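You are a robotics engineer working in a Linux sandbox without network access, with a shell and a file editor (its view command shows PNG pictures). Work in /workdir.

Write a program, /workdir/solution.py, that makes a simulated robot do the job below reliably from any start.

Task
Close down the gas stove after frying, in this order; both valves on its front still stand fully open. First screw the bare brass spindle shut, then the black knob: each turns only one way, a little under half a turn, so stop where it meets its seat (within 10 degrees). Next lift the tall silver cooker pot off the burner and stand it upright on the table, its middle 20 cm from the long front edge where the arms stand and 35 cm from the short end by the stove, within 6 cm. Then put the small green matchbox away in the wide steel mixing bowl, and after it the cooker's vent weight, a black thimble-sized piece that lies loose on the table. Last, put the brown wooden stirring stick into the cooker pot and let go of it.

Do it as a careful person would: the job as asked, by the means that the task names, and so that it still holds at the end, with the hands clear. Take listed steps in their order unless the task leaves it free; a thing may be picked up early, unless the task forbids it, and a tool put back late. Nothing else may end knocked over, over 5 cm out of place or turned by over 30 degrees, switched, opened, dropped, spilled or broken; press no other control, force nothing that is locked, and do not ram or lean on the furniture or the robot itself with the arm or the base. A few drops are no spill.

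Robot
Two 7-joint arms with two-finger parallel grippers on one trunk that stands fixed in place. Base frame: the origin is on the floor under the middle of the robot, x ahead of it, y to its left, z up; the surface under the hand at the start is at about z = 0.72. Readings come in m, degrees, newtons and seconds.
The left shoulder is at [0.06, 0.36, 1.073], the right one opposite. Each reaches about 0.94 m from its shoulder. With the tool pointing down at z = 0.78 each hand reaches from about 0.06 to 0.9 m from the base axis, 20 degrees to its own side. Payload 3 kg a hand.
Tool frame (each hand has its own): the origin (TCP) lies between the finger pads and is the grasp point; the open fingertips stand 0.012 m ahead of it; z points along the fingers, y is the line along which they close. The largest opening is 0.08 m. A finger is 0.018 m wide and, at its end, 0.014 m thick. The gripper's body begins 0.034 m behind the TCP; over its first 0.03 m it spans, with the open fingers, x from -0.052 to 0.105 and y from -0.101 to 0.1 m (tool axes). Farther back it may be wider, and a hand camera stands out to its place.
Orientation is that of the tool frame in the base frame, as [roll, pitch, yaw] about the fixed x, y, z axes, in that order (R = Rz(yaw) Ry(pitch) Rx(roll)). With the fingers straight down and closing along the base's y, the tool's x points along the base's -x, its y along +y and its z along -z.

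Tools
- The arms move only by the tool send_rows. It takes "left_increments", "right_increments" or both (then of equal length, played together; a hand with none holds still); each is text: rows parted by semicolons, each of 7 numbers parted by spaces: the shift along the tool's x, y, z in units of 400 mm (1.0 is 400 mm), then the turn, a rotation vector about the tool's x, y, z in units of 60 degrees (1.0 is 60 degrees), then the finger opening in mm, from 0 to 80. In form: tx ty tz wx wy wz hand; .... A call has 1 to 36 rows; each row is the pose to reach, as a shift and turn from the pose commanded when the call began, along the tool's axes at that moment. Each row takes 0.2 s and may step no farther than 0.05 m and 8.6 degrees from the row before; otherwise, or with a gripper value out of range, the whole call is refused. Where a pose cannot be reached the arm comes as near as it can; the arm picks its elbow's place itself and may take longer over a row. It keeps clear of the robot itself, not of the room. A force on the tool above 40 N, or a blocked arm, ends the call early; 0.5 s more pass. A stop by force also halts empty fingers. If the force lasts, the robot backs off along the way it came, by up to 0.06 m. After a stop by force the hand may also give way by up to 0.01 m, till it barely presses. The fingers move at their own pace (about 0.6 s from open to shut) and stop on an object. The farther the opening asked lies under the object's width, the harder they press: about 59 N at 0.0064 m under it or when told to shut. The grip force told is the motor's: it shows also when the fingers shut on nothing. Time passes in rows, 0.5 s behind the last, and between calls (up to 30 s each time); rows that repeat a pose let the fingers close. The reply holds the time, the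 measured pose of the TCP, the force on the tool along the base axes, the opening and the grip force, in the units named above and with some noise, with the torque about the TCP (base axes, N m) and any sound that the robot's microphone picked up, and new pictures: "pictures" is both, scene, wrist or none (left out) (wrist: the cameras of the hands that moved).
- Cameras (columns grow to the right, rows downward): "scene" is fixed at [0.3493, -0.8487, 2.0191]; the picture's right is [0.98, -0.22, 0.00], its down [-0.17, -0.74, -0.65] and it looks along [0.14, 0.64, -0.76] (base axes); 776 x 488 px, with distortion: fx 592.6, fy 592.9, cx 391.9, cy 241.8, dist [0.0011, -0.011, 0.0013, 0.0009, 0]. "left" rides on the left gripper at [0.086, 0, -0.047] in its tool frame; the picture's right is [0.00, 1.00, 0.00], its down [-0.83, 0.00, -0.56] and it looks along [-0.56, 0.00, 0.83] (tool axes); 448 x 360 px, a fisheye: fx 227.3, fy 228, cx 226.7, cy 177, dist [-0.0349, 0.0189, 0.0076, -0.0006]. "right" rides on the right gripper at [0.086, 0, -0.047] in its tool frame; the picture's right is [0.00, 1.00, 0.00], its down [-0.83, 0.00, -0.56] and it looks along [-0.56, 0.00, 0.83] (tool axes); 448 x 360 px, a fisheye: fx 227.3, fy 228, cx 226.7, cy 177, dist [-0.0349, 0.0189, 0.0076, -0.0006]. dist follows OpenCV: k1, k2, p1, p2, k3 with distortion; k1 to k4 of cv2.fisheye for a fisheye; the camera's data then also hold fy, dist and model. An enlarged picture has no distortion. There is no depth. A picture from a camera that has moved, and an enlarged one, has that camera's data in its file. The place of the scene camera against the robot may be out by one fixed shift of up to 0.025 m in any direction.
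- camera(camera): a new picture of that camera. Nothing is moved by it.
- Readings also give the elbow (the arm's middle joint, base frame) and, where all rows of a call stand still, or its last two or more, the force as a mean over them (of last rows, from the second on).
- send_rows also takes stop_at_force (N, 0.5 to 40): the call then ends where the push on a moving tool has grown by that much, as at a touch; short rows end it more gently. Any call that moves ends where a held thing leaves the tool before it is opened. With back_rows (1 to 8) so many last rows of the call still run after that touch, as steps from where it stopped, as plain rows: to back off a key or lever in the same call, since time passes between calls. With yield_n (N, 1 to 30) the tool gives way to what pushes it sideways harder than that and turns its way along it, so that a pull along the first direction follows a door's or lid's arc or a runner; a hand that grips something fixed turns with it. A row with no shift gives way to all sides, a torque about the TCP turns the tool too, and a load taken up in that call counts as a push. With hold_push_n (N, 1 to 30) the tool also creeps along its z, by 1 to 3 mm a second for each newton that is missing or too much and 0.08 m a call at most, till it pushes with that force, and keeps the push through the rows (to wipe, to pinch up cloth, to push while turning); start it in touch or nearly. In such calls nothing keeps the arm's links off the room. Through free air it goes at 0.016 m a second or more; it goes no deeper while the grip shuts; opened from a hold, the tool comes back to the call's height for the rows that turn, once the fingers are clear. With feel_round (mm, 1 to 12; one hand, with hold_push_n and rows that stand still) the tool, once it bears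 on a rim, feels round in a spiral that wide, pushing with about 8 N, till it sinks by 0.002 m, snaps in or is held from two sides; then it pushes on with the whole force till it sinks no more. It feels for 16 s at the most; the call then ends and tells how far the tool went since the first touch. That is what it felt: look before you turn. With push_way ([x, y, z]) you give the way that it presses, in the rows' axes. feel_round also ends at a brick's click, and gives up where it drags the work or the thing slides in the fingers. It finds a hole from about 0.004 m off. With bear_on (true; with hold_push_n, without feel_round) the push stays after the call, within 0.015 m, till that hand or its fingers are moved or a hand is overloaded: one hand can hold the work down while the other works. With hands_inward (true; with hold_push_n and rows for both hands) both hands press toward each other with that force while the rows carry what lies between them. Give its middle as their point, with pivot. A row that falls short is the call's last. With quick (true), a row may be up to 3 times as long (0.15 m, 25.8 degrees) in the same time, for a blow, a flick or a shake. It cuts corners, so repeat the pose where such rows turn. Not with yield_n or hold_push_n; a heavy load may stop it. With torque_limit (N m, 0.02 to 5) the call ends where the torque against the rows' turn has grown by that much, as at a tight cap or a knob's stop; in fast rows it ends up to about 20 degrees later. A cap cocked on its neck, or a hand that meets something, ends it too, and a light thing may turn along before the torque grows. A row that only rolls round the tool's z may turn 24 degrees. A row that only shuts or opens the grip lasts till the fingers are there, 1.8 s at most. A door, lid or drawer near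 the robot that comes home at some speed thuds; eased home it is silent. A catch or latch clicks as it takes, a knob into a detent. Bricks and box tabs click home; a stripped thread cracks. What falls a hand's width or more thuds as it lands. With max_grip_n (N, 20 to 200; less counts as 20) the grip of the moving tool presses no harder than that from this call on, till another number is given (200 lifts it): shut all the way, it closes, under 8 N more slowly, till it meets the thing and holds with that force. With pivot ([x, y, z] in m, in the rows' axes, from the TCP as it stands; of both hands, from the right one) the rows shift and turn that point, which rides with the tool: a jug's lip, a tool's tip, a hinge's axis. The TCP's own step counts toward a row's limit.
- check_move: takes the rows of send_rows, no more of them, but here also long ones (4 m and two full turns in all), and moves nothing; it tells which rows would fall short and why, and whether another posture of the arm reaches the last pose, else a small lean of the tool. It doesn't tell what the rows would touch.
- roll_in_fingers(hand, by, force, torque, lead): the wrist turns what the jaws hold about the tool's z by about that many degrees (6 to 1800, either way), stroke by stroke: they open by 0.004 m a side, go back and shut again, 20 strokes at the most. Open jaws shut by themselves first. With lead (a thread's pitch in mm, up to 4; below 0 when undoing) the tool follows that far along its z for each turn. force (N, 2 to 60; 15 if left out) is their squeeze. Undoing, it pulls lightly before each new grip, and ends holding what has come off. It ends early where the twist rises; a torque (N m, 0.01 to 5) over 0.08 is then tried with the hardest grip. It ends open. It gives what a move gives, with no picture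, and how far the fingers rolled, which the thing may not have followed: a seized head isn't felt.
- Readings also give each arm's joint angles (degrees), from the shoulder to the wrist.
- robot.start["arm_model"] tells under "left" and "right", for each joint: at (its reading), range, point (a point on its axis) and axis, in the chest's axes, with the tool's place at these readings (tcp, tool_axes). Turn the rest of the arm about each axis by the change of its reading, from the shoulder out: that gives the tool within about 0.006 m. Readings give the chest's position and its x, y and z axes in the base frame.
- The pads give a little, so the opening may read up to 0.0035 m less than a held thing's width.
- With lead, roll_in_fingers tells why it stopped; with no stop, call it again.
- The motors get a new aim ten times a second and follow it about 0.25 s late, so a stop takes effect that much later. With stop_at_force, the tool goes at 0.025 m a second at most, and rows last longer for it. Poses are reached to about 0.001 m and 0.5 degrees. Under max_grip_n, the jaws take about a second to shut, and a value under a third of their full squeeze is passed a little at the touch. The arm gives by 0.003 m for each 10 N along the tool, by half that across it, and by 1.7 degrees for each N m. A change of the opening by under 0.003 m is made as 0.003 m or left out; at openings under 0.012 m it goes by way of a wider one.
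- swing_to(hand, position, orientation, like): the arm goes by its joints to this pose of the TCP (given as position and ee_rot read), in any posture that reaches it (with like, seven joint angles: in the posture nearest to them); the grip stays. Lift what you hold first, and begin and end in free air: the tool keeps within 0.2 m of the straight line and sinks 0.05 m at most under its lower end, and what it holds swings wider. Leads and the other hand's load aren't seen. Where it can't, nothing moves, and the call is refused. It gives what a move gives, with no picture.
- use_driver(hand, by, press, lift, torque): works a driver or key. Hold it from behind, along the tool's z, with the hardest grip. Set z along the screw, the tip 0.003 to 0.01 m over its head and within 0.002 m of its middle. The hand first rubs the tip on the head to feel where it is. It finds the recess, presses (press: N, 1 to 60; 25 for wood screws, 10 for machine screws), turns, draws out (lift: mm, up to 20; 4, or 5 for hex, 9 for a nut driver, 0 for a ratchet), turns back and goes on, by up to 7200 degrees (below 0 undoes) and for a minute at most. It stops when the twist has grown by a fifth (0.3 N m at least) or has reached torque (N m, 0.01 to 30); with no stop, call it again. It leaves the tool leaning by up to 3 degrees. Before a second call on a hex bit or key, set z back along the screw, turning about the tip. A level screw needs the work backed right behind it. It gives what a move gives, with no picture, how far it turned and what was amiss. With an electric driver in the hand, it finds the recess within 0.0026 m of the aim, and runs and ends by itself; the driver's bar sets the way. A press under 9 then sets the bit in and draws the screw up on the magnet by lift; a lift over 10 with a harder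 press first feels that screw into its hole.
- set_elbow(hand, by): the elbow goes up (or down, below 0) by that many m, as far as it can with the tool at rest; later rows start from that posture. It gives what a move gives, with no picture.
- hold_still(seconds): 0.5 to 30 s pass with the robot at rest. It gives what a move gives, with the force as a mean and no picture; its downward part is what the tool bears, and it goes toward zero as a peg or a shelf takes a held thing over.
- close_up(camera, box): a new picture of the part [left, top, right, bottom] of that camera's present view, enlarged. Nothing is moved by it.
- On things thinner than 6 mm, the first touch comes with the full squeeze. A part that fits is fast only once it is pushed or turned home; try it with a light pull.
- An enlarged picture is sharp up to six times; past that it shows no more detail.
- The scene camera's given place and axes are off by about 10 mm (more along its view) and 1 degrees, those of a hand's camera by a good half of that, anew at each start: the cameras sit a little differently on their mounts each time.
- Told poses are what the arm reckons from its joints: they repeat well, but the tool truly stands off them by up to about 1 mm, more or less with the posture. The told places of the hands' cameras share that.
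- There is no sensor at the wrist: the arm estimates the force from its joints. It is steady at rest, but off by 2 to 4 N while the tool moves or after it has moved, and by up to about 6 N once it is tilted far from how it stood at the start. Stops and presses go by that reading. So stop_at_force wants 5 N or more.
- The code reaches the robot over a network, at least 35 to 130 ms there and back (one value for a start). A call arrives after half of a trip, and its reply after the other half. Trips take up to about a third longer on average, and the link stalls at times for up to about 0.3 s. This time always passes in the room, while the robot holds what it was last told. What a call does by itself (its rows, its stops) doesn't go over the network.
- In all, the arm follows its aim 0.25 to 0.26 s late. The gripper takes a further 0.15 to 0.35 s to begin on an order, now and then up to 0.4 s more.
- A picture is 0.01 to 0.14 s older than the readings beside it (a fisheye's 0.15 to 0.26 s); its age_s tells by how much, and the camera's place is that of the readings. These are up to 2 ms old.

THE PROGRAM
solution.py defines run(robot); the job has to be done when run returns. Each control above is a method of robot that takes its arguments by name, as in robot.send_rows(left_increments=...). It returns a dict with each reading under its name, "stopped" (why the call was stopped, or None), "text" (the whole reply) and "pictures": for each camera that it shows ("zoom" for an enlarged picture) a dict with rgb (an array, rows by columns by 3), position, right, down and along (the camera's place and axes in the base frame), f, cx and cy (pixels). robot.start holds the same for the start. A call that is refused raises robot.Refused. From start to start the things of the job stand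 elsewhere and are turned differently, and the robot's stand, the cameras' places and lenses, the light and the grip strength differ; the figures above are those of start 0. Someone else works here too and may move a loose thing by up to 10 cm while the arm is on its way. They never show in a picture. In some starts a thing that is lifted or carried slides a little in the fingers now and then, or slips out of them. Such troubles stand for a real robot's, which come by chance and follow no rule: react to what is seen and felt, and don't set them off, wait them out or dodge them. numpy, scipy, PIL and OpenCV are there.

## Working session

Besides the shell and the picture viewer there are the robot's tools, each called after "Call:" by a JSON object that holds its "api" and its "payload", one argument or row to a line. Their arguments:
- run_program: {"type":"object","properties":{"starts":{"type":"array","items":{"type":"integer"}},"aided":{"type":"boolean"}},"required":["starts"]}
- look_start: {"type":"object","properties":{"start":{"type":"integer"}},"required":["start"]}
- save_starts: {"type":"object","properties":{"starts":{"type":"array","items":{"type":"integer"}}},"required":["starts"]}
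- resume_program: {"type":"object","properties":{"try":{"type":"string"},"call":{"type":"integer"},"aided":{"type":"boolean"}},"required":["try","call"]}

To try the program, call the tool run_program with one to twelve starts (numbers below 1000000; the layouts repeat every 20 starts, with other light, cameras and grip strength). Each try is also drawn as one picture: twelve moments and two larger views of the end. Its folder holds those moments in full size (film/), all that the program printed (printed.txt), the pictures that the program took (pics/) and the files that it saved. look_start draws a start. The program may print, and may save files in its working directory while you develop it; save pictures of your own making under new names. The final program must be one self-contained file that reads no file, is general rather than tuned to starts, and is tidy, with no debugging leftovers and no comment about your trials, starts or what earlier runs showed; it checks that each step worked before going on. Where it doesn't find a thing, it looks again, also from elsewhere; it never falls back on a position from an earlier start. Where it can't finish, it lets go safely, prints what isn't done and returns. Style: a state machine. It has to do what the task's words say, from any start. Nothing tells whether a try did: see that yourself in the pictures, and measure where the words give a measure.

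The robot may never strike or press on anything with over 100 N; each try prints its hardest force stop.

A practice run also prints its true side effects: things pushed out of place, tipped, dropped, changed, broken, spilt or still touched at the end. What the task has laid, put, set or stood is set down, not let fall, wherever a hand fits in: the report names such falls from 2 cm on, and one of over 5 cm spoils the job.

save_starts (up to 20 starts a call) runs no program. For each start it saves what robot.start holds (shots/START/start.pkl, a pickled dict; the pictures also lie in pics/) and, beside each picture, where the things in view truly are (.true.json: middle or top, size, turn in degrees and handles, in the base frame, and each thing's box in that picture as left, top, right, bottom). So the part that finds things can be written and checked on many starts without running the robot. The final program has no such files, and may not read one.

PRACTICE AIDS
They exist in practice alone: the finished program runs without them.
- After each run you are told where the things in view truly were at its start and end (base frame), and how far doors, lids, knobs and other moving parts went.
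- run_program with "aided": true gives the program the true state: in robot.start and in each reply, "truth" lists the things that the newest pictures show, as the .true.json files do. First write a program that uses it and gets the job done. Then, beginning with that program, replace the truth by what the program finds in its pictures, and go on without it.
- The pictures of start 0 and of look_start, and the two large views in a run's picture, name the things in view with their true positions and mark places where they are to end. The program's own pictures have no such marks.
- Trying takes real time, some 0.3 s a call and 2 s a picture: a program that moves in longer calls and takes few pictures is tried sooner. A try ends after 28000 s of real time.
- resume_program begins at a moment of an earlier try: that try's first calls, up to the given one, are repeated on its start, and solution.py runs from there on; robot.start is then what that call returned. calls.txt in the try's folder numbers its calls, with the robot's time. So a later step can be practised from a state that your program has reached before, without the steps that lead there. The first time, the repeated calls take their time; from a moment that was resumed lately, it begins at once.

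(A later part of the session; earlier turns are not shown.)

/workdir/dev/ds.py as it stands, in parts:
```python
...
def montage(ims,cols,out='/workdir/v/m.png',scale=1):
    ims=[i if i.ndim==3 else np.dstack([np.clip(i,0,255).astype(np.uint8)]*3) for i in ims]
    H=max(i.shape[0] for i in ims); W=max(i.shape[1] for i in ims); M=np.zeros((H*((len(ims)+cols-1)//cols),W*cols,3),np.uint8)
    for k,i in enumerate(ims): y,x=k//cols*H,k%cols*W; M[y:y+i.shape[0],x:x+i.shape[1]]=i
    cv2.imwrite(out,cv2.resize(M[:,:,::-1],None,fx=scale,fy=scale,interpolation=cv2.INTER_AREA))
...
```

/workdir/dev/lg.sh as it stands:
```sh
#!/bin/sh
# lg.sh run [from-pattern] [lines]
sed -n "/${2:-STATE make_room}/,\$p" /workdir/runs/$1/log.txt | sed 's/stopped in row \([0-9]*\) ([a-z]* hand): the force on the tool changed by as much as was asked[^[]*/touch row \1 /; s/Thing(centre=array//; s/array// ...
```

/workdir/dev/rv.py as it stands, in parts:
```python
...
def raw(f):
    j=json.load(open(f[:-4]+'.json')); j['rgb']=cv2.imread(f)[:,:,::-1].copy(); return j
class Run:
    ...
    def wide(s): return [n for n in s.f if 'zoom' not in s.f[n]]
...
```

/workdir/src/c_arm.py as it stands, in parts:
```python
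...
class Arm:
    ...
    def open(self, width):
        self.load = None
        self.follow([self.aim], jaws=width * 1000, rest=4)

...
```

```bash
cd /workdir && for s in 3 101 2; do echo "=== $s"; dev/lg.sh 050_start$s "STATE make_room" 200 | grep -v "pot down\|^park" | cut -c1-170; done
```

```text
=== 3
STATE make_room
spot left bowl None [0.4, 0.3, 0.29]
spot left stick (([0.3919, 0.249 , 0.726 ]), -172) 
spot left weight None []
spot right bowl (([ 0.3367, -0.3247,  0.782 ]), 0) [0.71, 0.24, 0.22]
spot right weight (([ 0.4754, -0.3442,  0.738 ]), 0) [0.73]
room stick 2.8032
    cm right [0.3919 0.249  0.934 ] 11 right hand would fall short: row 7, 8, 9, 10, 11 (row 7: joint 7 at its end (1 is at the shoulder); short by 0.018 m and 75.0 degre
grasp stick left [0.4265 0.2538 0.734 ] [(0.11, 'r', False), (0.16, 'l', True), (0.17, 'l', False)] 8 0
spot left stick (([0.3915, 0.2506, 0.726 ]), -172) 
stays [0.0009904783994206224]
down 0.0006 [-0.5  0.4  2. ]
touch 0.003 2.0 6.4 0.7324
shut 0.0185 0.0182 [-1.4  1.4  0.6]
aside stick [0.4205 0.2749 0.7366] -30
spot left stick (([0.39  , 0.2907, 0.726 ]), 150) 
STATE pot
pot ([0.8329, 0.2516, 0.98  ]), heading=0.0) [0.69, 0.34, 0.24]
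pot up [-1.9  0.4 -9. ] 0.0047
pot ([0.378, 0.069, 0.855]), heading=0.0) [0.7, 0.17, 0.17]
STATE matchbox
grasp matchbox left [0.5763 0.2254 0.7359] [(7.06, 'l', True), (7.68, 'l', False), (8.31, 'l', False)] -45 -15
spot left matchbox (([0.573 , 0.2257, 0.735 ]), 138) 
grasp matchbox left [0.573  0.2257 0.7359] [(6.39, 'l', True), (7.59, 'l', False), (7.97, 'l', False)] -42 -15
spot left matchbox (([0.5731, 0.226 , 0.735 ]), 138) 
spot left matchbox (([0.5724, 0.2271, 0.735 ]), 137) 
stays 0.0013
down 0.0011 [-0.6  0.3  1.6]
shut 0.0356 0.036 [-0.6  0.1 -0.1]
STATE matchbox
place matchbox [ 0.3416 -0.3147  0.7578] [1.98] -120 -15
spot left bowl (([ 0.3417, -0.3217,  0.782 ]), 0) [0.79, 0.2, 0.18]
spot left bowl (([ 0.3417, -0.3207,  0.782 ]), 0) [0.56, 0.19, 0.16]
stays 0.001
lowered 0.0009 [ 0.8 -0.2  0.6] 0.0356
STATE matchbox
spot left bowl (([ 0.3427, -0.3197,  0.782 ]), 0) [0.84, 0.19, 0.19]
lies_in matchbox [(([ 0.0034,  0.0108, -0.047 ]), 61)]
STATE weight
SWUNG [-15.3, -15.0, -34.6, 115.8, -8.7, 77.0, -46.7] [0.3501 0.7597 1.1801]
grasp weight right [ 0.4754 -0.3442  0.7359] [(4.0, 'r', True), (4.3, 'r', False), (4.39, 'r', False)] -15 15
spot right weight (([ 0.4746, -0.344 ,  0.738 ]), 0) [1.32]
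spot right weight (([ 0.4746, -0.3442,  0.738 ]), 0) [1.34]
stays 0.0002
down 0.0009 [ 1.  -0.5  0.7]
shut 0.0179 0.019 [ 0.9 -0.6  0.7]
STATE weight
place weight [ 0.3276 -0.3454  0.7578] [2.74] 60 15
spot right bowl (([ 0.3397, -0.3227,  0.782 ]), 0) [0.74, 0.23, 0.2]
spot right bowl None []
stays None
place weight [ 0.3246 -0.3484  0.7578] [2.79] 60 15
spot right bowl (([ 0.3397, -0.3227,  0.782 ]), 0) [0.72, 0.22, 0.2]
spot right bowl None []
stays None
place weight [ 0.3246 -0.3484  0.7578] [2.79] 60 15
spot right bowl (([ 0.3407, -0.3227,  0.782 ]), 0) [0.73, 0.22, 0.19]
spot right bowl None []
stays None
place weight [ 0.3256 -0.3484  0.7578] [2.78] 60 15
spot right bowl (([ 0.3397, -0.3227,  0.782 ]), 0) [0.74, 0.22, 0.17]
lowered 0.0007 [-0.2 -0.8  1.7] 0.0179
STATE weight
spot right bowl (([ 0.3397, -0.3217,  0.782 ]), 0) [0.79, 0.25, 0.18]
lies_in weight [(([-0.015, -0.026, -0.048]), 0)]
STATE stick
grasp stick left [0.3294 0.3259 0.734 ] [(1.31, 'l', True), (1.51, 'r', False), (1.76, 'l', False)] -30 0
spot left stick (([0.3898, 0.2906, 0.726 ]), 150) 
stays [0.001899386654730729]
down 0.0026 [ 0.1  0.4 -0.2]
touch 0.003 -0.2 9.5 0.7323
shut 0.019 0.0235 [-0.9  0.5  3.5]
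STATE stick
place stick [0.3785 0.1163 0.8469] [1.36] -90 40
spot left pot (([0.378, 0.07 , 0.855]), 0) [0.61, 0.21, 0.17]
short left [0.3785 0.1173 1.0469] [-2.3  1.  -1.8] 0.4 [-43.8, -65.6, 78.0, 129.2, 23.6, 88.7, -81.4]
lowered 0.0015 [ 0.5 -0.5  1.5] 0.0187
STATE stick
spot left pot (([0.378, 0.068, 0.855]), 0) [0.83, 0.22, 0.18]
lies_in stick [(([-0.0037,  0.0401, -0.08  ]), 89)]
STATE review
SWUNG [-14.8, -15.3, -35.1, 116.0, -8.8, 76.6, -46.9] [0.3501 0.7605 1.1804]
=== 101
STATE make_room
spot left bowl (([ 0.3305, -0.1424,  0.782 ]), 0) [0.82, 0.33, 0.32]
spot left stick (([0.2439, 0.2282, 0.726 ]), 146) 
spot left weight None []
spot right weight (([ 0.4068, -0.2896,  0.738 ]), 0) [1.64]
grasp stick right [0.3022 0.1894 0.734 ] [(0.51, 'r', True), (0.69, 'r', False), (0.95, 'r', False)] 146 0
spot right stick (([0.2499, 0.2306, 0.726 ]), 146) 
grasp stick right [0.3077 0.191  0.734 ] [(0.48, 'r', True), (0.66, 'r', False), (0.92, 'r', False)] 146 0
spot right stick (([0.25 , 0.23 , 0.726]), 146) 
stays [0.0008867911361375025]
down 0.0006 [ 0.2 -0.1  0.5]
touch 0.003 0.5 5.7 0.7335
shut 0.0165 0.0165 [0.1 0.  0.3]
aside stick [0.2275 0.1463 0.7374] 90
spot right stick (([0.229, 0.216, 0.726]), 90) 
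STATE pot
pot ([0.8289, 0.252 , 0.98  ]), heading=0.0) [0.68, 0.47, 0.3]
pot up [-1.4  1.3 -9.5] 0.0048
pot ([0.368, 0.072, 0.855]), heading=0.0) [0.6, 0.22, 0.21]
STATE matchbox
grasp matchbox left [0.5675 0.2272 0.7359] [(5.81, 'l', True), (7.18, 'r', False), (7.26, 'l', False)] -42 -15
spot left matchbox (([0.5709, 0.2274, 0.735 ]), 138) 
grasp matchbox left [0.5709 0.2274 0.7359] [(6.05, 'l', True), (7.51, 'r', False), (7.67, 'l', False)] -42 -15
spot left matchbox (([0.5702, 0.2274, 0.735 ]), 138) 
spot left matchbox (([0.5702, 0.2283, 0.735 ]), 139) 
stays 0.001
down 0.001 [-0.6  1.2  2. ]
shut 0.0358 0.036 [-0.6  1.2  2.1]
STATE matchbox
place matchbox [ 0.3368 -0.1547  0.752 ] [1.8] -60 0
spot left bowl (([ 0.3325, -0.1454,  0.782 ]), 0) [0.78, 0.28, 0.17]
spot left bowl (([ 0.3315, -0.1484,  0.782 ]), 0) [0.4]
stays 0.0032
lowered 0.0007 [-0.6  0.9  1.2] 0.0358
STATE matchbox
spot left bowl (([ 0.3335, -0.1454,  0.782 ]), 0) [0.7, 0.28, 0.14]
lies_in matchbox [(([ 0.0019, -0.0079, -0.047 ]), 121)]
STATE weight
grasp weight right [ 0.4068 -0.2896  0.734 ] [(0.47, 'r', True), (0.62, 'r', False), (0.86, 'r', False)] 105 0
spot right weight (([ 0.408 , -0.2894,  0.738 ]), 0) [1.82]
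spot right weight (([ 0.4074, -0.2898,  0.738 ]), 0) [1.37]
stays 0.0007
down 0.0007 [-0.3 -0.7  0.6]
shut 0.0182 0.019 [-0.6 -0.9  0.6]
STATE weight
place weight [ 0.3585 -0.1305  0.7575] [2.52] 45 0
spot right bowl (([ 0.3345, -0.1454,  0.782 ]), 0) [0.74, 0.26, 0.23]
spot right bowl (([ 0.3365, -0.1444,  0.782 ]), 0) [0.4, 0.16, 0.11]
stays 0.0022
lowered 0.0007 [ 0.1 -0.6  1.7] 0.0182
STATE weight
spot right bowl (([ 0.3355, -0.1444,  0.782 ]), 0) [0.68, 0.26, 0.12]
lies_in weight [(([ 0.026,  0.013, -0.048]), 0)]
STATE stick
    cm left [0.2288 0.286  0.934 ] 9 left hand would fall short: row 5, 6, 7, 8, 9 (row 5: joint 2, 4 at its end (1 is at the shoulder); short by 0.065 m and 8.0 degrees;
    cm right [0.2288 0.286  0.934 ] 12 right hand would fall short: row 9, 10, 11, 12 (row 9: the arm would meet the other arm; short by 0.011 m and 0.0 degrees; no clear
    cm left [0.2288 0.286  0.9359] 9 left hand would fall short: row 6, 7, 8, 9 (row 6: joint 2, 4 at its end (1 is at the shoulder); short by 0.066 m and 0.0 degrees; no
    cm right [0.2288 0.286  0.934 ] 14 right hand would fall short: row 7, 8, 9, 10, 11, 12, 13, 14 (row 7: the arm would meet the robot's body; short by 0.015 m and 54.0
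    cm right [0.2288 0.286  0.9359] 12 right hand would fall short: row 10, 11, 12 (row 10: the arm would meet the robot's body; short by 0.06 m and 0.0 degrees; no clear
    cm left [0.2288 0.286  0.9359] 8 left hand would fall short: row 4, 5, 6, 7, 8 (row 4: the arm would meet the robot's body; short by 0.098 m and 16.0 degrees; no clea
    cm right [0.2288 0.286  0.9359] 12 right hand would fall short: row 8, 9, 10, 11, 12 (row 8: the arm would meet the other arm; short by 0.077 m and 6.0 degrees; no cl
    cm left [0.2288 0.286  0.9369] 12 left hand would fall short: row 9, 10, 12 (row 9: joint 2, 4 at its end (1 is at the shoulder); short by 0.012 m and 0.0 degrees; an
    cm right [0.2288 0.286  0.9359] 14 right hand would fall short: row 7, 8, 9, 10, 11, 12, 13, 14 (row 7: joint 2, 7 at its end (1 is at the shoulder); short by 0.013 m
    cm right [0.2288 0.286  0.9359] 14 right hand would fall short: row 7, 8, 9, 10, 11, 12, 13, 14 (row 7: the arm would meet the robot's body; short by 0.016 m and 62.0
    cm left [0.2288 0.286  0.934 ] 9 left hand would fall short: row 5, 6, 7, 8, 9 (row 5: joint 2, 4 at its end (1 is at the shoulder); short by 0.06 m and 8.0 degrees; 
    cm right [0.2288 0.286  0.9369] 16 right hand would fall short: row 7, 8, 9, 10, 11, 12, 13, 14, 15, 16 (row 7: joint 2, 7 at its end (1 is at the shoulder); short by
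    cm left [0.2288 0.286  0.9359] 15 left hand would fall short: row 7, 8, 9, 10, 11, 12, 13, 14, 15 (row 7: joint 2, 7 at its end (1 is at the shoulder); short by 0.005
    cm right [0.2288 0.286  0.9369] 14 right hand would fall short: row 8, 9, 10, 11, 12, 13, 14 (row 8: the arm would meet the other arm; short by 0.008 m and 1.0 degree
    cm left [0.2288 0.286  0.9359] 8 left hand would fall short: row 4, 5, 6, 7, 8 (row 4: joint 2, 4 at its end (1 is at the shoulder); short by 0.111 m and 16.0 degrees
    cm left [0.2288 0.286  0.9369] 9 left hand would fall short: row 4, 5, 6, 7, 8, 9 (row 4: joint 2, 4 at its end (1 is at the shoulder); short by 0.07 m and 12.0 degre
spot left bowl (([ 0.3284, -0.1487,  0.782 ]), 0) [0.81, 0.43, 0.39]
spot left stick (([0.2247, 0.2147, 0.726 ]), 90) 
SETBACK stick no hand gets at the stick
STATE stick
    cm left [0.2242 0.2847 0.934 ] 8 left hand would fall short: row 4, 5, 6, 7, 8 (row 4: joint 2, 4 at its end (1 is at the shoulder); short by 0.018 m and 6.0 degrees;
    cm right [0.2242 0.2847 0.934 ] 12 right hand would fall short: row 9, 10, 11, 12 (row 9: the arm would meet the other arm; short by 0.01 m and 0.0 degrees; no clear 
    cm left [0.2242 0.2847 0.9359] 9 left hand would fall short: row 6, 7, 8, 9 (row 6: joint 2, 4 at its end (1 is at the shoulder); short by 0.07 m and 0.0 degrees; no 
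    cm right [0.2242 0.2847 0.934 ] 14 right hand would fall short: row 7, 8, 9, 10, 11, 12, 13, 14 (row 7: the arm would meet the robot's body; short by 0.015 m and 54.0
    cm right [0.2242 0.2847 0.9359] 12 right hand would fall short: row 10, 11, 12 (row 10: the arm would meet the robot's body; short by 0.07 m and 0.0 degrees; no clear
    cm left [0.2242 0.2847 0.9359] 8 left hand would fall short: row 4, 5, 6, 7, 8 (row 4: the arm would meet the robot's body; short by 0.103 m and 16.0 degrees; no clea
    cm right [0.2242 0.2847 0.9359] 12 right hand would fall short: row 8, 9, 10, 11, 12 (row 8: the arm would meet the other arm; short by 0.08 m and 7.0 degrees; no cle
    cm left [0.2242 0.2847 0.9369] 12 left hand would fall short: row 9, 10, 12 (row 9: joint 2, 4 at its end (1 is at the shoulder); short by 0.016 m and 0.0 degrees; an
    cm right [0.2242 0.2847 0.9359] 14 right hand would fall short: row 7, 8, 9, 10, 11, 12, 13, 14 (row 7: joint 2, 7 at its end (1 is at the shoulder); short by 0.013 m
    cm right [0.2242 0.2847 0.9359] 15 right hand would fall short: row 8, 9, 10, 11, 12, 13, 14, 15 (row 8: the arm would meet the robot's body; short by 0.015 m and 61.
    cm left [0.2242 0.2847 0.934 ] 9 left hand would fall short: row 5, 6, 7, 8, 9 (row 5: joint 2, 4 at its end (1 is at the shoulder); short by 0.072 m and 9.0 degrees;
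    cm right [0.2242 0.2847 0.9369] 16 right hand would fall short: row 7, 8, 9, 10, 11, 12, 13, 14, 15, 16 (row 7: joint 7 at its end (1 is at the shoulder); short by 0.
    cm left [0.2242 0.2847 0.9359] 15 left hand would fall short: row 7, 8, 9, 10, 11, 12, 13, 14, 15 (row 7: joint 2, 7 at its end (1 is at the shoulder); short by 0.005
    cm right [0.2242 0.2847 0.9369] 14 right hand would fall short: row 8, 9, 10, 11, 12, 13, 14 (row 8: the arm would meet the other arm; short by 0.011 m and 1.0 degree
    cm left [0.2242 0.2847 0.9359] 8 left hand would fall short: row 4, 5, 6, 7, 8 (row 4: joint 2, 4 at its end (1 is at the shoulder); short by 0.115 m and 17.0 degrees
    cm left [0.2242 0.2847 0.9369] 9 left hand would fall short: row 4, 5, 6, 7, 8, 9 (row 4: joint 2, 4 at its end (1 is at the shoulder); short by 0.074 m and 13.0 degr
spot left bowl (([ 0.3284, -0.1487,  0.782 ]), 0) [0.74, 0.45, 0.37]
spot left stick (([0.2247, 0.2154, 0.726 ]), 91) 
SETBACK stick no hand gets at the stick
STATE stick
    cm left [0.224  0.2854 0.934 ] 8 left hand would fall short: row 4, 5, 6, 7, 8 (row 4: joint 2, 4 at its end (1 is at the shoulder); short by 0.019 m and 6.0 degrees;
    cm right [0.224  0.2854 0.934 ] 12 right hand would fall short: row 9, 10, 11, 12 (row 9: the arm would meet the other arm; short by 0.011 m and 0.0 degrees; no clear
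    cm left [0.224  0.2854 0.9359] 9 left hand would fall short: row 6, 7, 8, 9 (row 6: joint 2, 4 at its end (1 is at the shoulder); short by 0.066 m and 0.0 degrees; no
    cm right [0.224  0.2854 0.934 ] 14 right hand would fall short: row 7, 8, 9, 10, 11, 12, 13, 14 (row 7: the arm would meet the robot's body; short by 0.015 m and 54.0
    cm left [0.224  0.2854 0.9359] 8 left hand would fall short: row 4, 5, 6, 7, 8 (row 4: the arm would meet the robot's body; short by 0.103 m and 16.0 degrees; no clea
    cm right [0.224  0.2854 0.9359] 12 right hand would fall short: row 10, 11, 12 (row 10: the arm would meet the robot's body; short by 0.071 m and 0.0 degrees; no clea
    cm right [0.224  0.2854 0.9359] 12 right hand would fall short: row 8, 9, 10, 11, 12 (row 8: the arm would meet the other arm; short by 0.08 m and 7.0 degrees; no cle
    cm left [0.224  0.2854 0.9369] 12 left hand would fall short: row 9, 10, 12 (row 9: joint 2, 4 at its end (1 is at the shoulder); short by 0.012 m and 0.0 degrees; an
    cm right [0.224  0.2854 0.9359] 14 right hand would fall short: row 7, 8, 9, 10, 11, 12, 13, 14 (row 7: joint 2, 7 at its end (1 is at the shoulder); short by 0.013 m
    cm right [0.224  0.2854 0.9359] 15 right hand would fall short: row 8, 9, 10, 11, 12, 13, 14, 15 (row 8: the arm would meet the robot's body; short by 0.015 m and 61.
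    cm left [0.224  0.2854 0.934 ] 9 left hand would fall short: row 5, 6, 7, 8, 9 (row 5: joint 2, 4 at its end (1 is at the shoulder); short by 0.068 m and 9.0 degrees;
    cm right [0.224  0.2854 0.9369] 16 right hand would fall short: row 7, 8, 9, 10, 11, 12, 13, 14, 15, 16 (row 7: joint 7 at its end (1 is at the shoulder); short by 0.
    cm left [0.224  0.2854 0.9359] 15 left hand would fall short: row 7, 8, 9, 10, 11, 12, 13, 14, 15 (row 7: joint 2, 7 at its end (1 is at the shoulder); short by 0.004
    cm right [0.224  0.2854 0.9369] 14 right hand would fall short: row 8, 9, 10, 11, 12, 13, 14 (row 8: the arm would meet the other arm; short by 0.012 m and 1.0 degree
    cm left [0.224  0.2854 0.9359] 8 left hand would fall short: row 4, 5, 6, 7, 8 (row 4: joint 2, 4 at its end (1 is at the shoulder); short by 0.116 m and 17.0 degrees
    cm left [0.224  0.2854 0.9369] 9 left hand would fall short: row 4, 5, 6, 7, 8, 9 (row 4: joint 2, 4 at its end (1 is at the shoulder); short by 0.076 m and 14.0 degr
spot left bowl (([ 0.3284, -0.1487,  0.782 ]), 0) [0.79, 0.45, 0.35]
spot left stick (([0.224 , 0.2147, 0.726 ]), 91) 
SETBACK stick no hand gets at the stick
STATE stick
    cm left [0.2231 0.2847 0.934 ] 8 left hand would fall short: row 4, 5, 6, 7, 8 (row 4: joint 2, 4 at its end (1 is at the shoulder); short by 0.017 m and 6.0 degrees;
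    cm right [0.2231 0.2847 0.934 ] 12 right hand would fall short: row 9, 10, 11, 12 (row 9: the arm would meet the other arm; short by 0.011 m and 0.0 degrees; no clear
    cm left [0.2231 0.2847 0.9359] 9 left hand would fall short: row 6, 7, 8, 9 (row 6: joint 2, 4 at its end (1 is at the shoulder); short by 0.069 m and 0.0 degrees; no
    cm right [0.2231 0.2847 0.934 ] 14 right hand would fall short: row 7, 8, 9, 10, 11, 12, 13, 14 (row 7: the arm would meet the robot's body; short by 0.015 m and 54.0
    cm left [0.2231 0.2847 0.9359] 8 left hand would fall short: row 4, 5, 6, 7, 8 (row 4: the arm would meet the robot's body; short by 0.104 m and 16.0 degrees; no clea
    cm right [0.2231 0.2847 0.9359] 12 right hand would fall short: row 10, 11, 12 (row 10: the arm would meet the robot's body; short by 0.071 m and 0.0 degrees; no clea
    cm right [0.2231 0.2847 0.9359] 12 right hand would fall short: row 8, 9, 10, 11, 12 (row 8: the arm would meet the other arm; short by 0.08 m and 7.0 degrees; no cle
    cm left [0.2231 0.2847 0.9369] 12 left hand would fall short: row 9, 10, 12 (row 9: joint 2, 4 at its end (1 is at the shoulder); short by 0.016 m and 0.0 degrees; no
    cm right [0.2231 0.2847 0.9359] 14 right hand would fall short: row 7, 8, 9, 10, 11, 12, 13, 14 (row 7: joint 2, 7 at its end (1 is at the shoulder); short by 0.013 m
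    cm right [0.2231 0.2847 0.9359] 15 right hand would fall short: row 8, 9, 10, 11, 12, 13, 14, 15 (row 8: the arm would meet the robot's body; short by 0.015 m and 61.
    cm left [0.2231 0.2847 0.934 ] 9 left hand would fall short: row 5, 6, 7, 8, 9 (row 5: joint 2, 4 at its end (1 is at the shoulder); short by 0.07 m and 9.0 degrees; 
    cm right [0.2231 0.2847 0.9369] 16 right hand would fall short: row 7, 8, 9, 10, 11, 12, 13, 14, 15, 16 (row 7: joint 7 at its end (1 is at the shoulder); short by 0.
    cm left [0.2231 0.2847 0.9359] 15 left hand would fall short: row 7, 8, 9, 10, 11, 12, 13, 14, 15 (row 7: joint 2, 7 at its end (1 is at the shoulder); short by 0.005
    cm right [0.2231 0.2847 0.9369] 14 right hand would fall short: row 8, 9, 10, 11, 12, 13, 14 (row 8: the arm would meet the other arm; short by 0.012 m and 1.0 degree
    cm left [0.2231 0.2847 0.9359] 8 left hand would fall short: row 4, 5, 6, 7, 8 (row 4: joint 2, 4 at its end (1 is at the shoulder); short by 0.116 m and 17.0 degrees
    cm left [0.2231 0.2847 0.9369] 9 left hand would fall short: row 4, 5, 6, 7, 8, 9 (row 4: the arm would meet the robot's body; short by 0.088 m and 16.0 degrees; no c
spot left bowl (([ 0.3305, -0.1487,  0.782 ]), 0) [0.81, 0.45, 0.39]
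spot left stick (([0.2248, 0.2147, 0.726 ]), 91) 
SETBACK stick no hand gets at the stick
STATE stick
    cm left [0.2242 0.2847 0.934 ] 8 left hand would fall short: row 4, 5, 6, 7, 8 (row 4: joint 2, 4 at its end (1 is at the shoulder); short by 0.018 m and 5.0 degrees;
    cm right [0.2242 0.2847 0.934 ] 12 right hand would fall short: row 9, 10, 11, 12 (row 9: the arm would meet the other arm; short by 0.011 m and 0.0 degrees; no clear
    cm left [0.2242 0.2847 0.9359] 9 left hand would fall short: row 6, 7, 8, 9 (row 6: joint 2, 4 at its end (1 is at the shoulder); short by 0.066 m and 0.0 degrees; no
    cm right [0.2242 0.2847 0.934 ] 14 right hand would fall short: row 7, 8, 9, 10, 11, 12, 13, 14 (row 7: the arm would meet the robot's body; short by 0.015 m and 54.0
    cm right [0.2242 0.2847 0.9359] 12 right hand would fall short: row 10, 11, 12 (row 10: the arm would meet the robot's body; short by 0.07 m and 0.0 degrees; no clear
    cm left [0.2242 0.2847 0.9359] 8 left hand would fall short: row 4, 5, 6, 7, 8 (row 4: the arm would meet the robot's body; short by 0.103 m and 16.0 degrees; no clea
    cm right [0.2242 0.2847 0.9359] 12 right hand would fall short: row 8, 9, 10, 11, 12 (row 8: the arm would meet the other arm; short by 0.079 m and 7.0 degrees; no cl
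    cm left [0.2242 0.2847 0.9369] 12 left hand would fall short: row 9, 10, 12 (row 9: joint 2, 4 at its end (1 is at the shoulder); short by 0.013 m and 0.0 degrees; an
    cm right [0.2242 0.2847 0.9359] 14 right hand would fall short: row 7, 8, 9, 10, 11, 12, 13, 14 (row 7: joint 2, 7 at its end (1 is at the shoulder); short by 0.013 m
    cm right [0.2242 0.2847 0.9359] 15 right hand would fall short: row 8, 9, 10, 11, 12, 13, 14, 15 (row 8: the arm would meet the robot's body; short by 0.015 m and 61.
    cm left [0.2242 0.2847 0.934 ] 9 left hand would fall short: row 5, 6, 7, 8, 9 (row 5: joint 2, 4 at its end (1 is at the shoulder); short by 0.069 m and 9.0 degrees;
    cm right [0.2242 0.2847 0.9369] 16 right hand would fall short: row 7, 8, 9, 10, 11, 12, 13, 14, 15, 16 (row 7: joint 7 at its end (1 is at the shoulder); short by 0.
    cm left [0.2242 0.2847 0.9359] 15 left hand would fall short: row 7, 8, 9, 10, 11, 12, 13, 14, 15 (row 7: joint 2, 7 at its end (1 is at the shoulder); short by 0.004
    cm right [0.2242 0.2847 0.9369] 14 right hand would fall short: row 8, 9, 10, 11, 12, 13, 14 (row 8: the arm would meet the other arm; short by 0.011 m and 1.0 degree
    cm left [0.2242 0.2847 0.9359] 8 left hand would fall short: row 4, 5, 6, 7, 8 (row 4: joint 2, 4 at its end (1 is at the shoulder); short by 0.116 m and 17.0 degrees
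    cm left [0.2242 0.2847 0.9369] 9 left hand would fall short: row 4, 5, 6, 7, 8, 9 (row 4: joint 2, 4 at its end (1 is at the shoulder); short by 0.075 m and 13.0 degr
spot left bowl (([ 0.3284, -0.1466,  0.782 ]), 0) [0.72, 0.46, 0.33]
spot left stick (([0.2243, 0.2154, 0.726 ]), 91) 
SETBACK stick no hand gets at the stick
STATE stick
    cm left [0.2237 0.2854 0.934 ] 8 left hand would fall short: row 4, 5, 6, 7, 8 (row 4: joint 2, 4 at its end (1 is at the shoulder); short by 0.02 m and 7.0 degrees; 
    cm right [0.2237 0.2854 0.934 ] 12 right hand would fall short: row 9, 10, 11, 12 (row 9: the arm would meet the other arm; short by 0.011 m and 0.0 degrees; no clear
    cm left [0.2237 0.2854 0.9359] 9 left hand would fall short: row 6, 7, 8, 9 (row 6: joint 2, 4 at its end (1 is at the shoulder); short by 0.07 m and 0.0 degrees; no 
    cm right [0.2237 0.2854 0.934 ] 14 right hand would fall short: row 7, 8, 9, 10, 11, 12, 13, 14 (row 7: the arm would meet the robot's body; short by 0.015 m and 54.0
    cm left [0.2237 0.2854 0.9359] 8 left hand would fall short: row 4, 5, 6, 7, 8 (row 4: the arm would meet the robot's body; short by 0.103 m and 16.0 degrees; no clea
    cm right [0.2237 0.2854 0.9359] 12 right hand would fall short: row 10, 11, 12 (row 10: the arm would meet the robot's body; short by 0.071 m and 0.0 degrees; no clea
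    cm right [0.2237 0.2854 0.9359] 12 right hand would fall short: row 8, 9, 10, 11, 12 (row 8: the arm would meet the other arm; short by 0.08 m and 7.0 degrees; no cle
    cm left [0.2237 0.2854 0.9369] 12 left hand would fall short: row 9, 10, 12 (row 9: joint 2, 4 at its end (1 is at the shoulder); short by 0.016 m and 0.0 degrees; an
    cm right [0.2237 0.2854 0.9359] 14 right hand would fall short: row 7, 8, 9, 10, 11, 12, 13, 14 (row 7: joint 2, 7 at its end (1 is at the shoulder); short by 0.013 m
    cm right [0.2237 0.2854 0.9359] 15 right hand would fall short: row 8, 9, 10, 11, 12, 13, 14, 15 (row 8: the arm would meet the robot's body; short by 0.015 m and 61.
    cm left [0.2237 0.2854 0.934 ] 9 left hand would fall short: row 5, 6, 7, 8, 9 (row 5: joint 2, 4 at its end (1 is at the shoulder); short by 0.072 m and 9.0 degrees;
    cm right [0.2237 0.2854 0.9369] 16 right hand would fall short: row 7, 8, 9, 10, 11, 12, 13, 14, 15, 16 (row 7: joint 7 at its end (1 is at the shoulder); short by 0.
    cm left [0.2237 0.2854 0.9359] 15 left hand would fall short: row 7, 8, 9, 10, 11, 12, 13, 14, 15 (row 7: joint 2, 7 at its end (1 is at the shoulder); short by 0.004
    cm right [0.2237 0.2854 0.9369] 14 right hand would fall short: row 8, 9, 10, 11, 12, 13, 14 (row 8: the arm would meet the other arm; short by 0.012 m and 1.0 degree
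    cm left [0.2237 0.2854 0.9359] 8 left hand would fall short: row 4, 5, 6, 7, 8 (row 4: joint 2, 4 at its end (1 is at the shoulder); short by 0.116 m and 17.0 degrees
    cm left [0.2237 0.2854 0.9369] 9 left hand would fall short: row 4, 5, 6, 7, 8, 9 (row 4: the arm would meet the robot's body; short by 0.086 m and 16.0 degrees; no c
spot left bowl (([ 0.3284, -0.1508,  0.782 ]), 0) [0.82, 0.37, 0.35]
spot left stick (([0.2242, 0.2134, 0.726 ]), 90) 
SETBACK stick no hand gets at the stick
STATE stick
    cm left [0.2236 0.2834 0.934 ] 8 left hand would fall short: row 4, 5, 6, 7, 8 (row 4: joint 2, 4 at its end (1 is at the shoulder); short by 0.016 m and 6.0 degrees;
    cm right [0.2236 0.2834 0.934 ] 12 right hand would fall short: row 9, 10, 11, 12 (row 9: the arm would meet the other arm; short by 0.011 m and 0.0 degrees; no clear
    cm left [0.2236 0.2834 0.9359] 9 left hand would fall short: row 6, 7, 8, 9 (row 6: joint 2, 4 at its end (1 is at the shoulder); short by 0.068 m and 0.0 degrees; no
    cm right [0.2236 0.2834 0.934 ] 14 right hand would fall short: row 7, 8, 9, 10, 11, 12, 13, 14 (row 7: the arm would meet the robot's body; short by 0.015 m and 54.0
    cm right [0.2236 0.2834 0.9359] 12 right hand would fall short: row 10, 11, 12 (row 10: the arm would meet the robot's body; short by 0.069 m and 0.0 degrees; no clea
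    cm left [0.2236 0.2834 0.9359] 8 left hand would fall short: row 4, 5, 6, 7, 8 (row 4: the arm would meet the robot's body; short by 0.101 m and 15.0 degrees; no clea
    cm right [0.2236 0.2834 0.9359] 12 right hand would fall short: row 8, 9, 10, 11, 12 (row 8: the arm would meet the other arm; short by 0.079 m and 7.0 degrees; no cl
    cm left [0.2236 0.2834 0.9369] 12 left hand would fall short: row 9, 10, 12 (row 9: joint 2, 4 at its end (1 is at the shoulder); short by 0.016 m and 0.0 degrees; an
    cm right [0.2236 0.2834 0.9359] 14 right hand would fall short: row 7, 8, 9, 10, 11, 12, 13, 14 (row 7: joint 2, 7 at its end (1 is at the shoulder); short by 0.013 m
    cm right [0.2236 0.2834 0.9359] 15 right hand would fall short: row 8, 9, 10, 11, 12, 13, 14, 15 (row 8: the arm would meet the robot's body; short by 0.015 m and 61.
=== 2
STATE make_room
spot left bowl (([ 0.2653, -0.1529,  0.782 ]), 0) [0.86, 0.37, 0.36]
spot left stick (([0.3544, 0.248 , 0.726 ]), 172) 
spot left weight None []
spot right weight (([ 0.3528, -0.2996,  0.738 ]), 0) [0.74]
grasp stick right [0.3544 0.248  0.734 ] [(0.04, 'r', True), (0.15, 'r', False), (0.24, 'l', False)] 172 0
spot right stick (([0.354 , 0.2506, 0.726 ]), 172) 
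stays [0.00043513692242860136]
down 0.0007 [0.  2.4 0.7]
touch 0.003 0.7 5.8 0.7324
shut 0.0205 0.02 [0.4 1.5 0.4]
aside stick [ 0.4301 -0.0943  0.7362] 60
spot right stick (([ 0.4312, -0.0959,  0.726 ]), 60) 
STATE pot
pot ([0.8306, 0.3016, 0.98  ]), heading=0.0) [0.71, 0.37, 0.22]
pot up [-0.6  1.2 -8.6] 0.0047
pot ([0.376, 0.125, 0.855]), heading=0.0) [0.71, 0.22, 0.2]
STATE matchbox
grasp matchbox left [0.5739 0.2765 0.7359] [(6.37, 'l', True), (7.62, 'l', False), (8.06, 'l', False)] -42 -15
spot left matchbox (([0.5722, 0.2771, 0.735 ]), 137) 
spot left matchbox (([0.5712, 0.2787, 0.735 ]), 139) 
stays 0.0019
down 0.001 [ 0.1  1.  -0.1]
shut 0.0358 0.036 [ 0.   0.9 -0.2]
STATE matchbox
place matchbox [ 0.2703 -0.1446  0.752 ] [2.02] -120 0
spot left bowl (([ 0.2643, -0.1519,  0.782 ]), 0) [0.83, 0.17, 0.14]
spot left bowl None [0.12, 0.12, 0.12]
stays None
place matchbox [ 0.2693 -0.1436  0.752 ] [2.01] -120 0
spot left bowl (([ 0.2643, -0.1519,  0.782 ]), 0) [0.83, 0.16, 0.16]
spot left bowl None [0.13, 0.12]
stays None
place matchbox [ 0.2693 -0.1436  0.752 ] [2.01] -120 0
spot left bowl (([ 0.2653, -0.1519,  0.782 ]), 0) [0.82, 0.16, 0.16]
spot left bowl None [0.12, 0.12, 0.12]
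stays None
place matchbox [ 0.2703 -0.1436  0.752 ] [2.01] -120 0
spot left bowl (([ 0.2653, -0.1519,  0.782 ]), 0) [0.83, 0.16, 0.15]
lowered 0.0007 [-0.8  0.8  0.9] 0.0358
STATE matchbox
spot left bowl (([ 0.2643, -0.1539,  0.782 ]), 0) [0.85, 0.15, 0.14]
lies_in matchbox [(([ 0.0065,  0.0149, -0.047 ]), 60)]
STATE weight
grasp weight left [ 0.3528 -0.2996  0.734 ] [(0.83, 'l', True), (0.95, 'l', False), (0.97, 'l', False)] 150 0
spot left weight (([ 0.3532, -0.2978,  0.738 ]), 0) [1.34]
spot left weight (([ 0.3534, -0.2984,  0.738 ]), 0) [1.19]
stays 0.0006
down 0.0009 [-0.1  1.1  1.7]
shut 0.0184 0.019 [-0.3  1.2  1.8]
STATE weight
place weight [ 0.2495 -0.1796  0.752 ] [2.01] -120 0
spot left bowl (([ 0.2653, -0.1529,  0.782 ]), 0) [0.82, 0.15, 0.14]
spot left bowl (([ 0.2673, -0.1539,  0.782 ]), 0) [0.51, 0.15, 0.12]
stays 0.0022
lowered 0.0008 [-1.6  0.9  1.2] 0.0184
STATE weight
spot left bowl (([ 0.2653, -0.1539,  0.782 ]), 0) [0.83, 0.14, 0.14]
lies_in weight [(([-0.016, -0.023, -0.048]), 0)]
STATE stick
spot left bowl (([ 0.2674, -0.1508,  0.782 ]), 0) [0.85, 0.36, 0.36]
spot left stick (([ 0.4325, -0.0947,  0.726 ]), 60) 
SETBACK stick no hand gets at the stick
STATE stick
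spot left bowl (([ 0.2674, -0.1508,  0.782 ]), 0) [0.81, 0.37, 0.36]
spot left stick None 
spot right stick (([ 0.4304, -0.0969,  0.726 ]), 60) 
SETBACK stick no hand gets at the stick
STATE stick
spot left bowl (([ 0.2653, -0.1529,  0.782 ]), 0) [0.84, 0.39, 0.36]
spot left stick None 
spot right stick (([ 0.4307, -0.0973,  0.726 ]), 60) 
SETBACK stick no hand gets at the stick
STATE stick
grasp stick left [ 0.4654 -0.0365  0.7369] [(4.63, 'l', True), (6.19, 'r', False)] -120 30
short left [ 0.3764 -0.1926  0.9123] [ 3.2 -0.6 -3.3] 0.4 [32.2, 48.0, 47.2, 85.8, -53.3, 89.5, -28.3]
spot left stick (([ 0.4286, -0.0929,  0.726 ]), 61) 
spot left bowl (([ 0.2653, -0.1508,  0.782 ]), 0) [0.85, 0.37, 0.36]
spot left stick (([ 0.4315, -0.0949,  0.726 ]), 59) 
SETBACK stick no hand gets at the stick
STATE stick
spot left bowl (([ 0.2653, -0.1508,  0.782 ]), 0) [0.8, 0.37, 0.34]
spot left stick None 
spot right stick (([ 0.4309, -0.0967,  0.726 ]), 60) 
SETBACK stick no hand gets at the stick
STATE stick
spot left bowl (([ 0.2653, -0.1529,  0.782 ]), 0) [0.84, 0.39, 0.36]
spot left stick (([ 0.4317, -0.0982,  0.726 ]), 59) 
SETBACK stick no hand gets at the stick
STATE stick
grasp stick left [ 0.4675 -0.0381  0.7369] [(4.7, 'l', True), (6.24, 'r', False)] -121 30
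spot left stick (([ 0.4299, -0.0935,  0.726 ]), 61) 
spot left bowl (([ 0.2653, -0.1508,  0.782 ]), 0) [0.84, 0.35, 0.35]
spot left stick None 
spot right stick (([ 0.4305, -0.0966,  0.726 ]), 60) 
SETBACK stick no hand gets at the stick
STATE stick
spot left bowl (([ 0.2653, -0.1508,  0.782 ]), 0) [0.82, 0.37, 0.35]
spot left stick None 
spot right stick (([ 0.4309, -0.0966,  0.726 ]), 60) 
SETBACK stick no hand gets at the stick
```

```bash
cd /workdir && ls runs/050_start3 runs/050_start3/film && tail -25 runs/050_start3/calls.txt | cut -c1-160 && python3 - <<'E'
exec(open('dev/rv.py').read())
R=Run('050_start3'); w=R.wide()[-6:]; print(w)
montage([R[n].rgb if hasattr(R[n],'rgb') else raw(R.f[n])['rgb'] for n in w],3)
E
```

```text
runs/050_start3:
calls.txt
film
film.png
kitchen.pkl
log.txt
pics
printed.txt
solution.py

runs/050_start3/film:
00_0s.png
01_27s.png
02_56s.png
03_82s.png
04_108s.png
05_139s.png
06_177s.png
07_222s.png
08_280s.png
09_331s.png
10_413s.png
11_491s.png
277 442.4 s send_rows
278 446.4 s send_rows
279 446.4 s camera
280 449.6 s send_rows
281 450.6 s send_rows
282 451.6 s send_rows
283 452.5 s send_rows
284 453.3 s send_rows
285 456.9 s send_rows
286 458.4 s send_rows
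287 458.4 s camera
288 458.6 s check_move
289 460.6 s send_rows
290 463.7 s send_rows
291 463.7 s camera
292 466.0 s send_rows
293 466.8 s send_rows
294 468.3 s send_rows
295 474.0 s send_rows
296 476.0 s send_rows
297 479.4 s send_rows
298 481.2 s send_rows
299 481.3 s camera
300 486.5 s send_rows
301 490.6 s swing_to
[310, 315, 318, 327, 331, 339]
```

View /workdir/v/m.png

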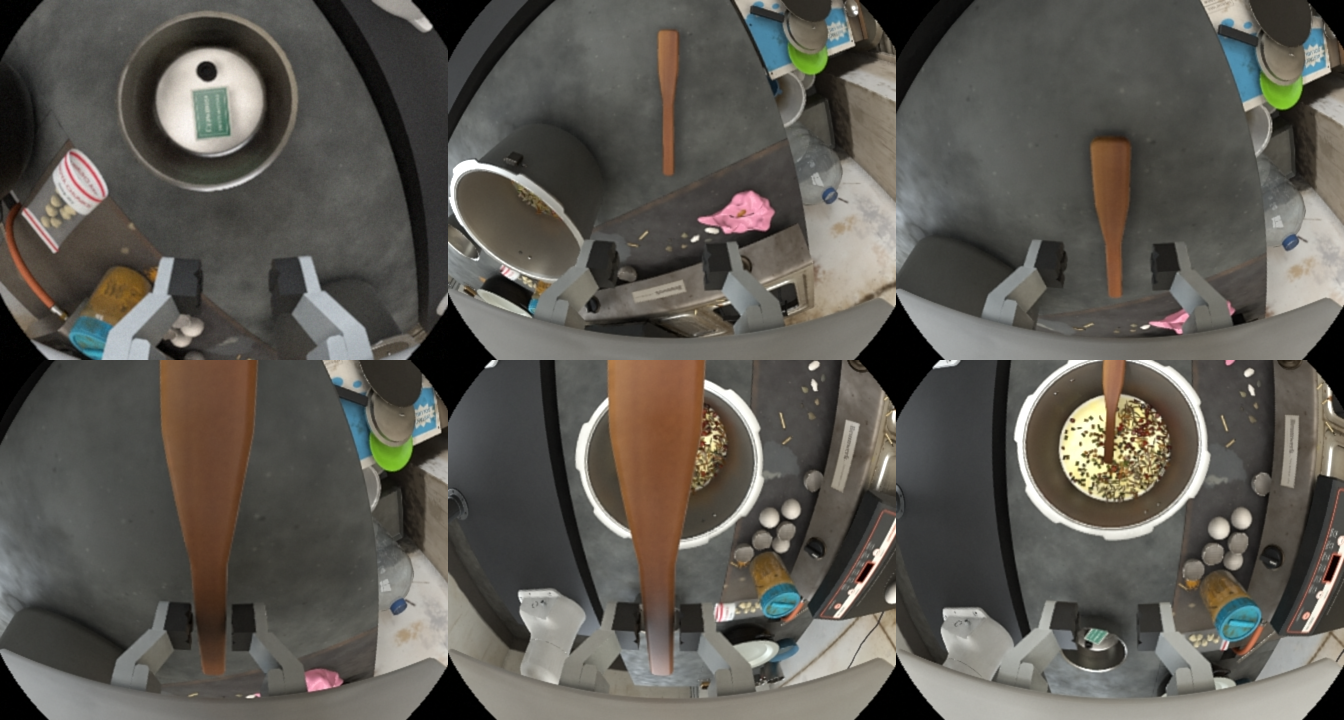

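```bash
cd /workdir && dev/lg.sh 050_start0 "STATE stick" 24 | cut -c1-150; echo; grep -n "^stop" runs/050_start9/log.txt | cut -c1-260; echo; for r in runs/049_* runs/050_*; do echo $r $(grep -c "stays None" $r/log.txt) $(grep "^stays" $r/log.txt | awk '{print $2}' | tr -d '[],' | cut -c1-5 | tr '\n' ' '); done
```

```text
STATE stick
park left [-41.1, -12.6, -11.7, 116.2, -2.5, 76.3, -51.8]
grasp stick right [ 0.3484 -0.6161  0.734 ] [(0.35, 'r', True), (0.89, 'r', False), (1.05, 'r', False)] 91 0
spot right stick (([ 0.3474, -0.5461,  0.726 ]), -89) 
stays [0.0010413949499471515]
down 0.0005 [-1.1  1.1  0.5]
touch 0.003 0.5 7.1 0.7326
shut 0.0 0.0235 [-0.5  0.   0.3]
SETBACK stick the fingers missed the stick
STATE stick
grasp stick right [ 0.3485 -0.6161  0.734 ] [(0.35, 'r', True), (0.89, 'r', False), (1.05, 'r', False)] 91 0
spot right stick (([ 0.3164, -0.5071,  0.726 ]), -89) 
grasp stick right [ 0.3181 -0.5771  0.734 ] [(0.61, 'r', True), (1.17, 'r', False), (1.37, 'r', False)] 91 0
spot right stick (([ 0.3156, -0.5061,  0.726 ]), -89) 
stays [0.001283249184679849]
down 0.0014 [-2.1  1.  -1. ]
touch 0.003 -1.0 2.8 0.7326
shut 0.0232 0.0235 [-1.7  1.2 -0.6]
STATE stick
place stick [0.3713 0.0273 0.8473] [1.36] 90 40
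spot right pot (([0.375, 0.07 , 0.855]), 0) [0.79, 0.19, 0.19]
short right [0.3763 0.0253 1.0473] [ 2.7 -1.8  2.2] 0.3 [124.2, 68.3, -94.7, 102.3, 30.2, 103.2, -73.3]
lowered 0.0001 [-0.4 -1.1 -0.4] 0.0232
STATE stick

67:stop left stopped in row 7 (left hand): the force on the tool changed by as much as was asked; the commanded pose now lies on the row's line, as far along as the tool got [0.47   0.4244 0.7356] [-1.7  0.7  0.5] 0.0231
73:stop left stopped in row 5 (left hand): the force on the tool passed its limit at 54 N (the readings are from after the stop); the commanded pose is now the measured one [0.3318 0.1244 0.8413] [ 0.1  0.1 -7.4] 0.005

runs/049_start0 0 0.000 0.002 0.001 0.002 0.015 0.016 0.019 0.003 0.048 0.050 0.047 0.046
runs/049_start101 3 0.000 0.000 0.003 0.000 None None None 0.002 0.001 0.001 0.001 0.001 0.000 0.000 0.000
runs/049_start105 7 0.001 0.003 None None None None None None None 0.000
runs/049_start11 0 0.002 0.001 0.001 0.0 0.000 0.003 0.001 0.002
runs/049_start18 0 0.045 0.000 0.000 0.003 0.000 0.000 0.000 0.000 0.000 0.000 0.000 0.000
runs/049_start3 3 0.002 0.001 0.003 0.000 None None None
runs/050_start0 3 0.005 0.000 None None None 0.000 0.005 0.001 0.001
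runs/050_start101 0 0.000 0.001 0.003 0.000 0.002
runs/050_start18 7 0.000 0.001 0.003 0.000 None None None None 0.002 None None None 0.000
runs/050_start2 3 0.000 0.001 None None None 0.000 0.002
runs/050_start3 3 0.000 0.001 0.001 0.000 None None None 0.001
runs/050_start4 3 0.001 0.001 0.000 None None None 0.001
runs/050_start7 0 0.000 0.003 0.000 0.004 0.000
runs/050_start9 6 0.001 0.000 None None None 0.001 None None None 0.001
```

```bash
cd /workdir && cat src/a_geometry.py | sed -n 1,141p
```

```text
"""Close down a gas stove: shut both valves, take the pot off and tidy up.

Everything is found in the pictures of the two hand cameras. The job runs as a
state machine (see Job), and each state checks its result before it hands on.
Lengths are in metres and angles in degrees, in the robot's base frame.
"""
import math
from collections import Counter, namedtuple

import cv2
import numpy as np
from scipy.ndimage import (binary_closing, binary_opening, distance_transform_edt, gaussian_filter1d, label,
                           map_coordinates, maximum_filter)
from scipy.optimize import least_squares
from scipy.spatial.transform import Rotation

X, Y, Z = np.eye(3)
DOWN = np.diag([-1.0, 1.0, -1.0])       # fingers down, camera on the robot's side
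CAMERA_AT = np.array([0.086, 0.0, -0.047])
CAMERA_AXES = np.array([[0.0, -0.8264, -0.5631], [1.0, 0.0, 0.0], [0.0, -0.5631, 0.8264]])
TIP_AHEAD, PALM_BEHIND, WIDEST = 0.012, 0.034, 0.08

TABLE_Z = 0.72
CLUTTER_HEIGHT, STOVE_TOP = 0.145, TABLE_Z + 0.18
POT_FROM_FRONT, POT_FROM_END, POT_TOLERANCE = 0.20, 0.35, 0.055
VALVE_TRAVEL = 160.0
RELEASE = 0.009                          # how much wider the fingers open to let go
np.set_printoptions(precision=4, suppress=True, linewidth=200, legacy='1.25')  # dev
def log(*a): print(*[round(float(x), 4) if isinstance(x, float) else x for x in a], file=open('log.txt', 'a'))  # dev


# ---------------------------------------------------------------- geometry

def unit(vector):
    return np.asarray(vector, float) / np.linalg.norm(vector)


def turn(axis, degrees):
    return Rotation.from_rotvec(unit(axis) * math.radians(degrees)).as_matrix()


def wrap(degrees, period=360.0):
    return (degrees + period / 2) % period - period / 2


def heading(vector):
    return math.degrees(math.atan2(vector[1], vector[0]))


def level(degrees):
    """The horizontal unit vector with this heading."""
    return turn(Z, degrees) @ X


def at_height(point, z):
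    return np.array([point[0], point[1], z])


def apart(first, second):
    """Distance seen from above."""
    return math.hypot(first[0] - second[0], first[1] - second[1])


def radius_from(centre, points):
    return np.hypot(points[..., 0] - centre[0], points[..., 1] - centre[1])


def downward(yaw, pitch=0.0):
    """A tool that points down; a positive pitch raises its camera side."""
    return turn(Z, yaw) @ turn(Y, pitch) @ DOWN


def angle_between(first, second):
    return math.degrees(Rotation.from_matrix(first.T @ second).magnitude())


class View:
    """A picture with its camera model, corrected by the mount's error."""

    def __init__(self, picture, mount=np.zeros(6)):
        self.rgb = np.asarray(picture["rgb"])
        self.gray = cv2.cvtColor(self.rgb, cv2.COLOR_RGB2GRAY).astype(np.float32)
        self.focal = np.array([picture["f"], picture.get("fy", picture["f"])], float)
        self.centre = np.array([picture["cx"], picture["cy"]], float)
        self.lens = np.array(picture["dist"]) if picture.get("model") == "fisheye" else None
        axes = np.stack([picture["right"], picture["down"], picture["along"]], 1)
        self.place(np.array(picture["position"], float), axes, mount)

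    def place(self, position, axes, mount):
        axes = Rotation.from_matrix(axes).as_matrix()
        self.position = position + axes @ mount[:3]
        self.axes = axes @ Rotation.from_rotvec(mount[3:]).as_matrix()

    def _lens_gain(self, angle):
        return np.polyval([*self.lens[::-1], 1.0], angle * angle)

    def project(self, points):
        local = (np.asarray(points) - self.position) @ self.axes
        across, depth = local[..., :2], local[..., 2]
        if self.lens is None:
            gain = 1.0 / np.maximum(depth, 1e-6)
        else:
            radius = np.maximum(np.linalg.norm(across, axis=-1), 1e-9)
            angle = np.arctan2(radius, depth)
            gain = angle * self._lens_gain(angle) / radius
        return across * gain[..., None] * self.focal + self.centre

    def ray(self, pixel):
        across = (np.asarray(pixel, float) - self.centre) / self.focal
        if self.lens is None:
            return self.axes @ unit([*across, 1.0])
        bent = angle = max(np.linalg.norm(across), 1e-9)
        for _ in range(8):
            angle = bent / self._lens_gain(angle)
        return self.axes @ np.array([*(across * math.sin(angle) / bent), math.cos(angle)])

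    def shows(self, points):
        """Which points lie inside the picture, and not where the fingers may hide them."""
        pixels = self.project(points)
        local = (np.asarray(points) - self.position) @ self.axes
        size = np.array(self.gray.shape[::-1])
        inside = np.all((pixels > 1) & (pixels < size - 2), axis=-1)
        ahead = local[..., 2] > 0.5 * np.linalg.norm(local, axis=-1)
        return inside & ahead & (local[..., 1] < 0.3 * local[..., 2])

    def sample(self, points):
        """The colours at a grid of points."""
        pixels = np.clip(self.project(points), -1e4, 1e4).astype(np.float32)
        return cv2.remap(self.rgb, pixels[..., 0], pixels[..., 1], cv2.INTER_LINEAR)

    def brightness(self, pixels):
        return map_coordinates(self.gray, [pixels[..., 1], pixels[..., 0]], order=1, mode="nearest")


def triangulate(origins, directions):
    """The point nearest to several rays, and by how much the worst ray misses it."""
    across = [np.eye(3) - np.outer(way, way) for way in map(unit, directions)]
    point = np.linalg.solve(sum(across), sum(m @ o for m, o in zip(across, origins)))
    return point, max(np.linalg.norm(m @ (point - o)) for m, o in zip(across, origins))
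```

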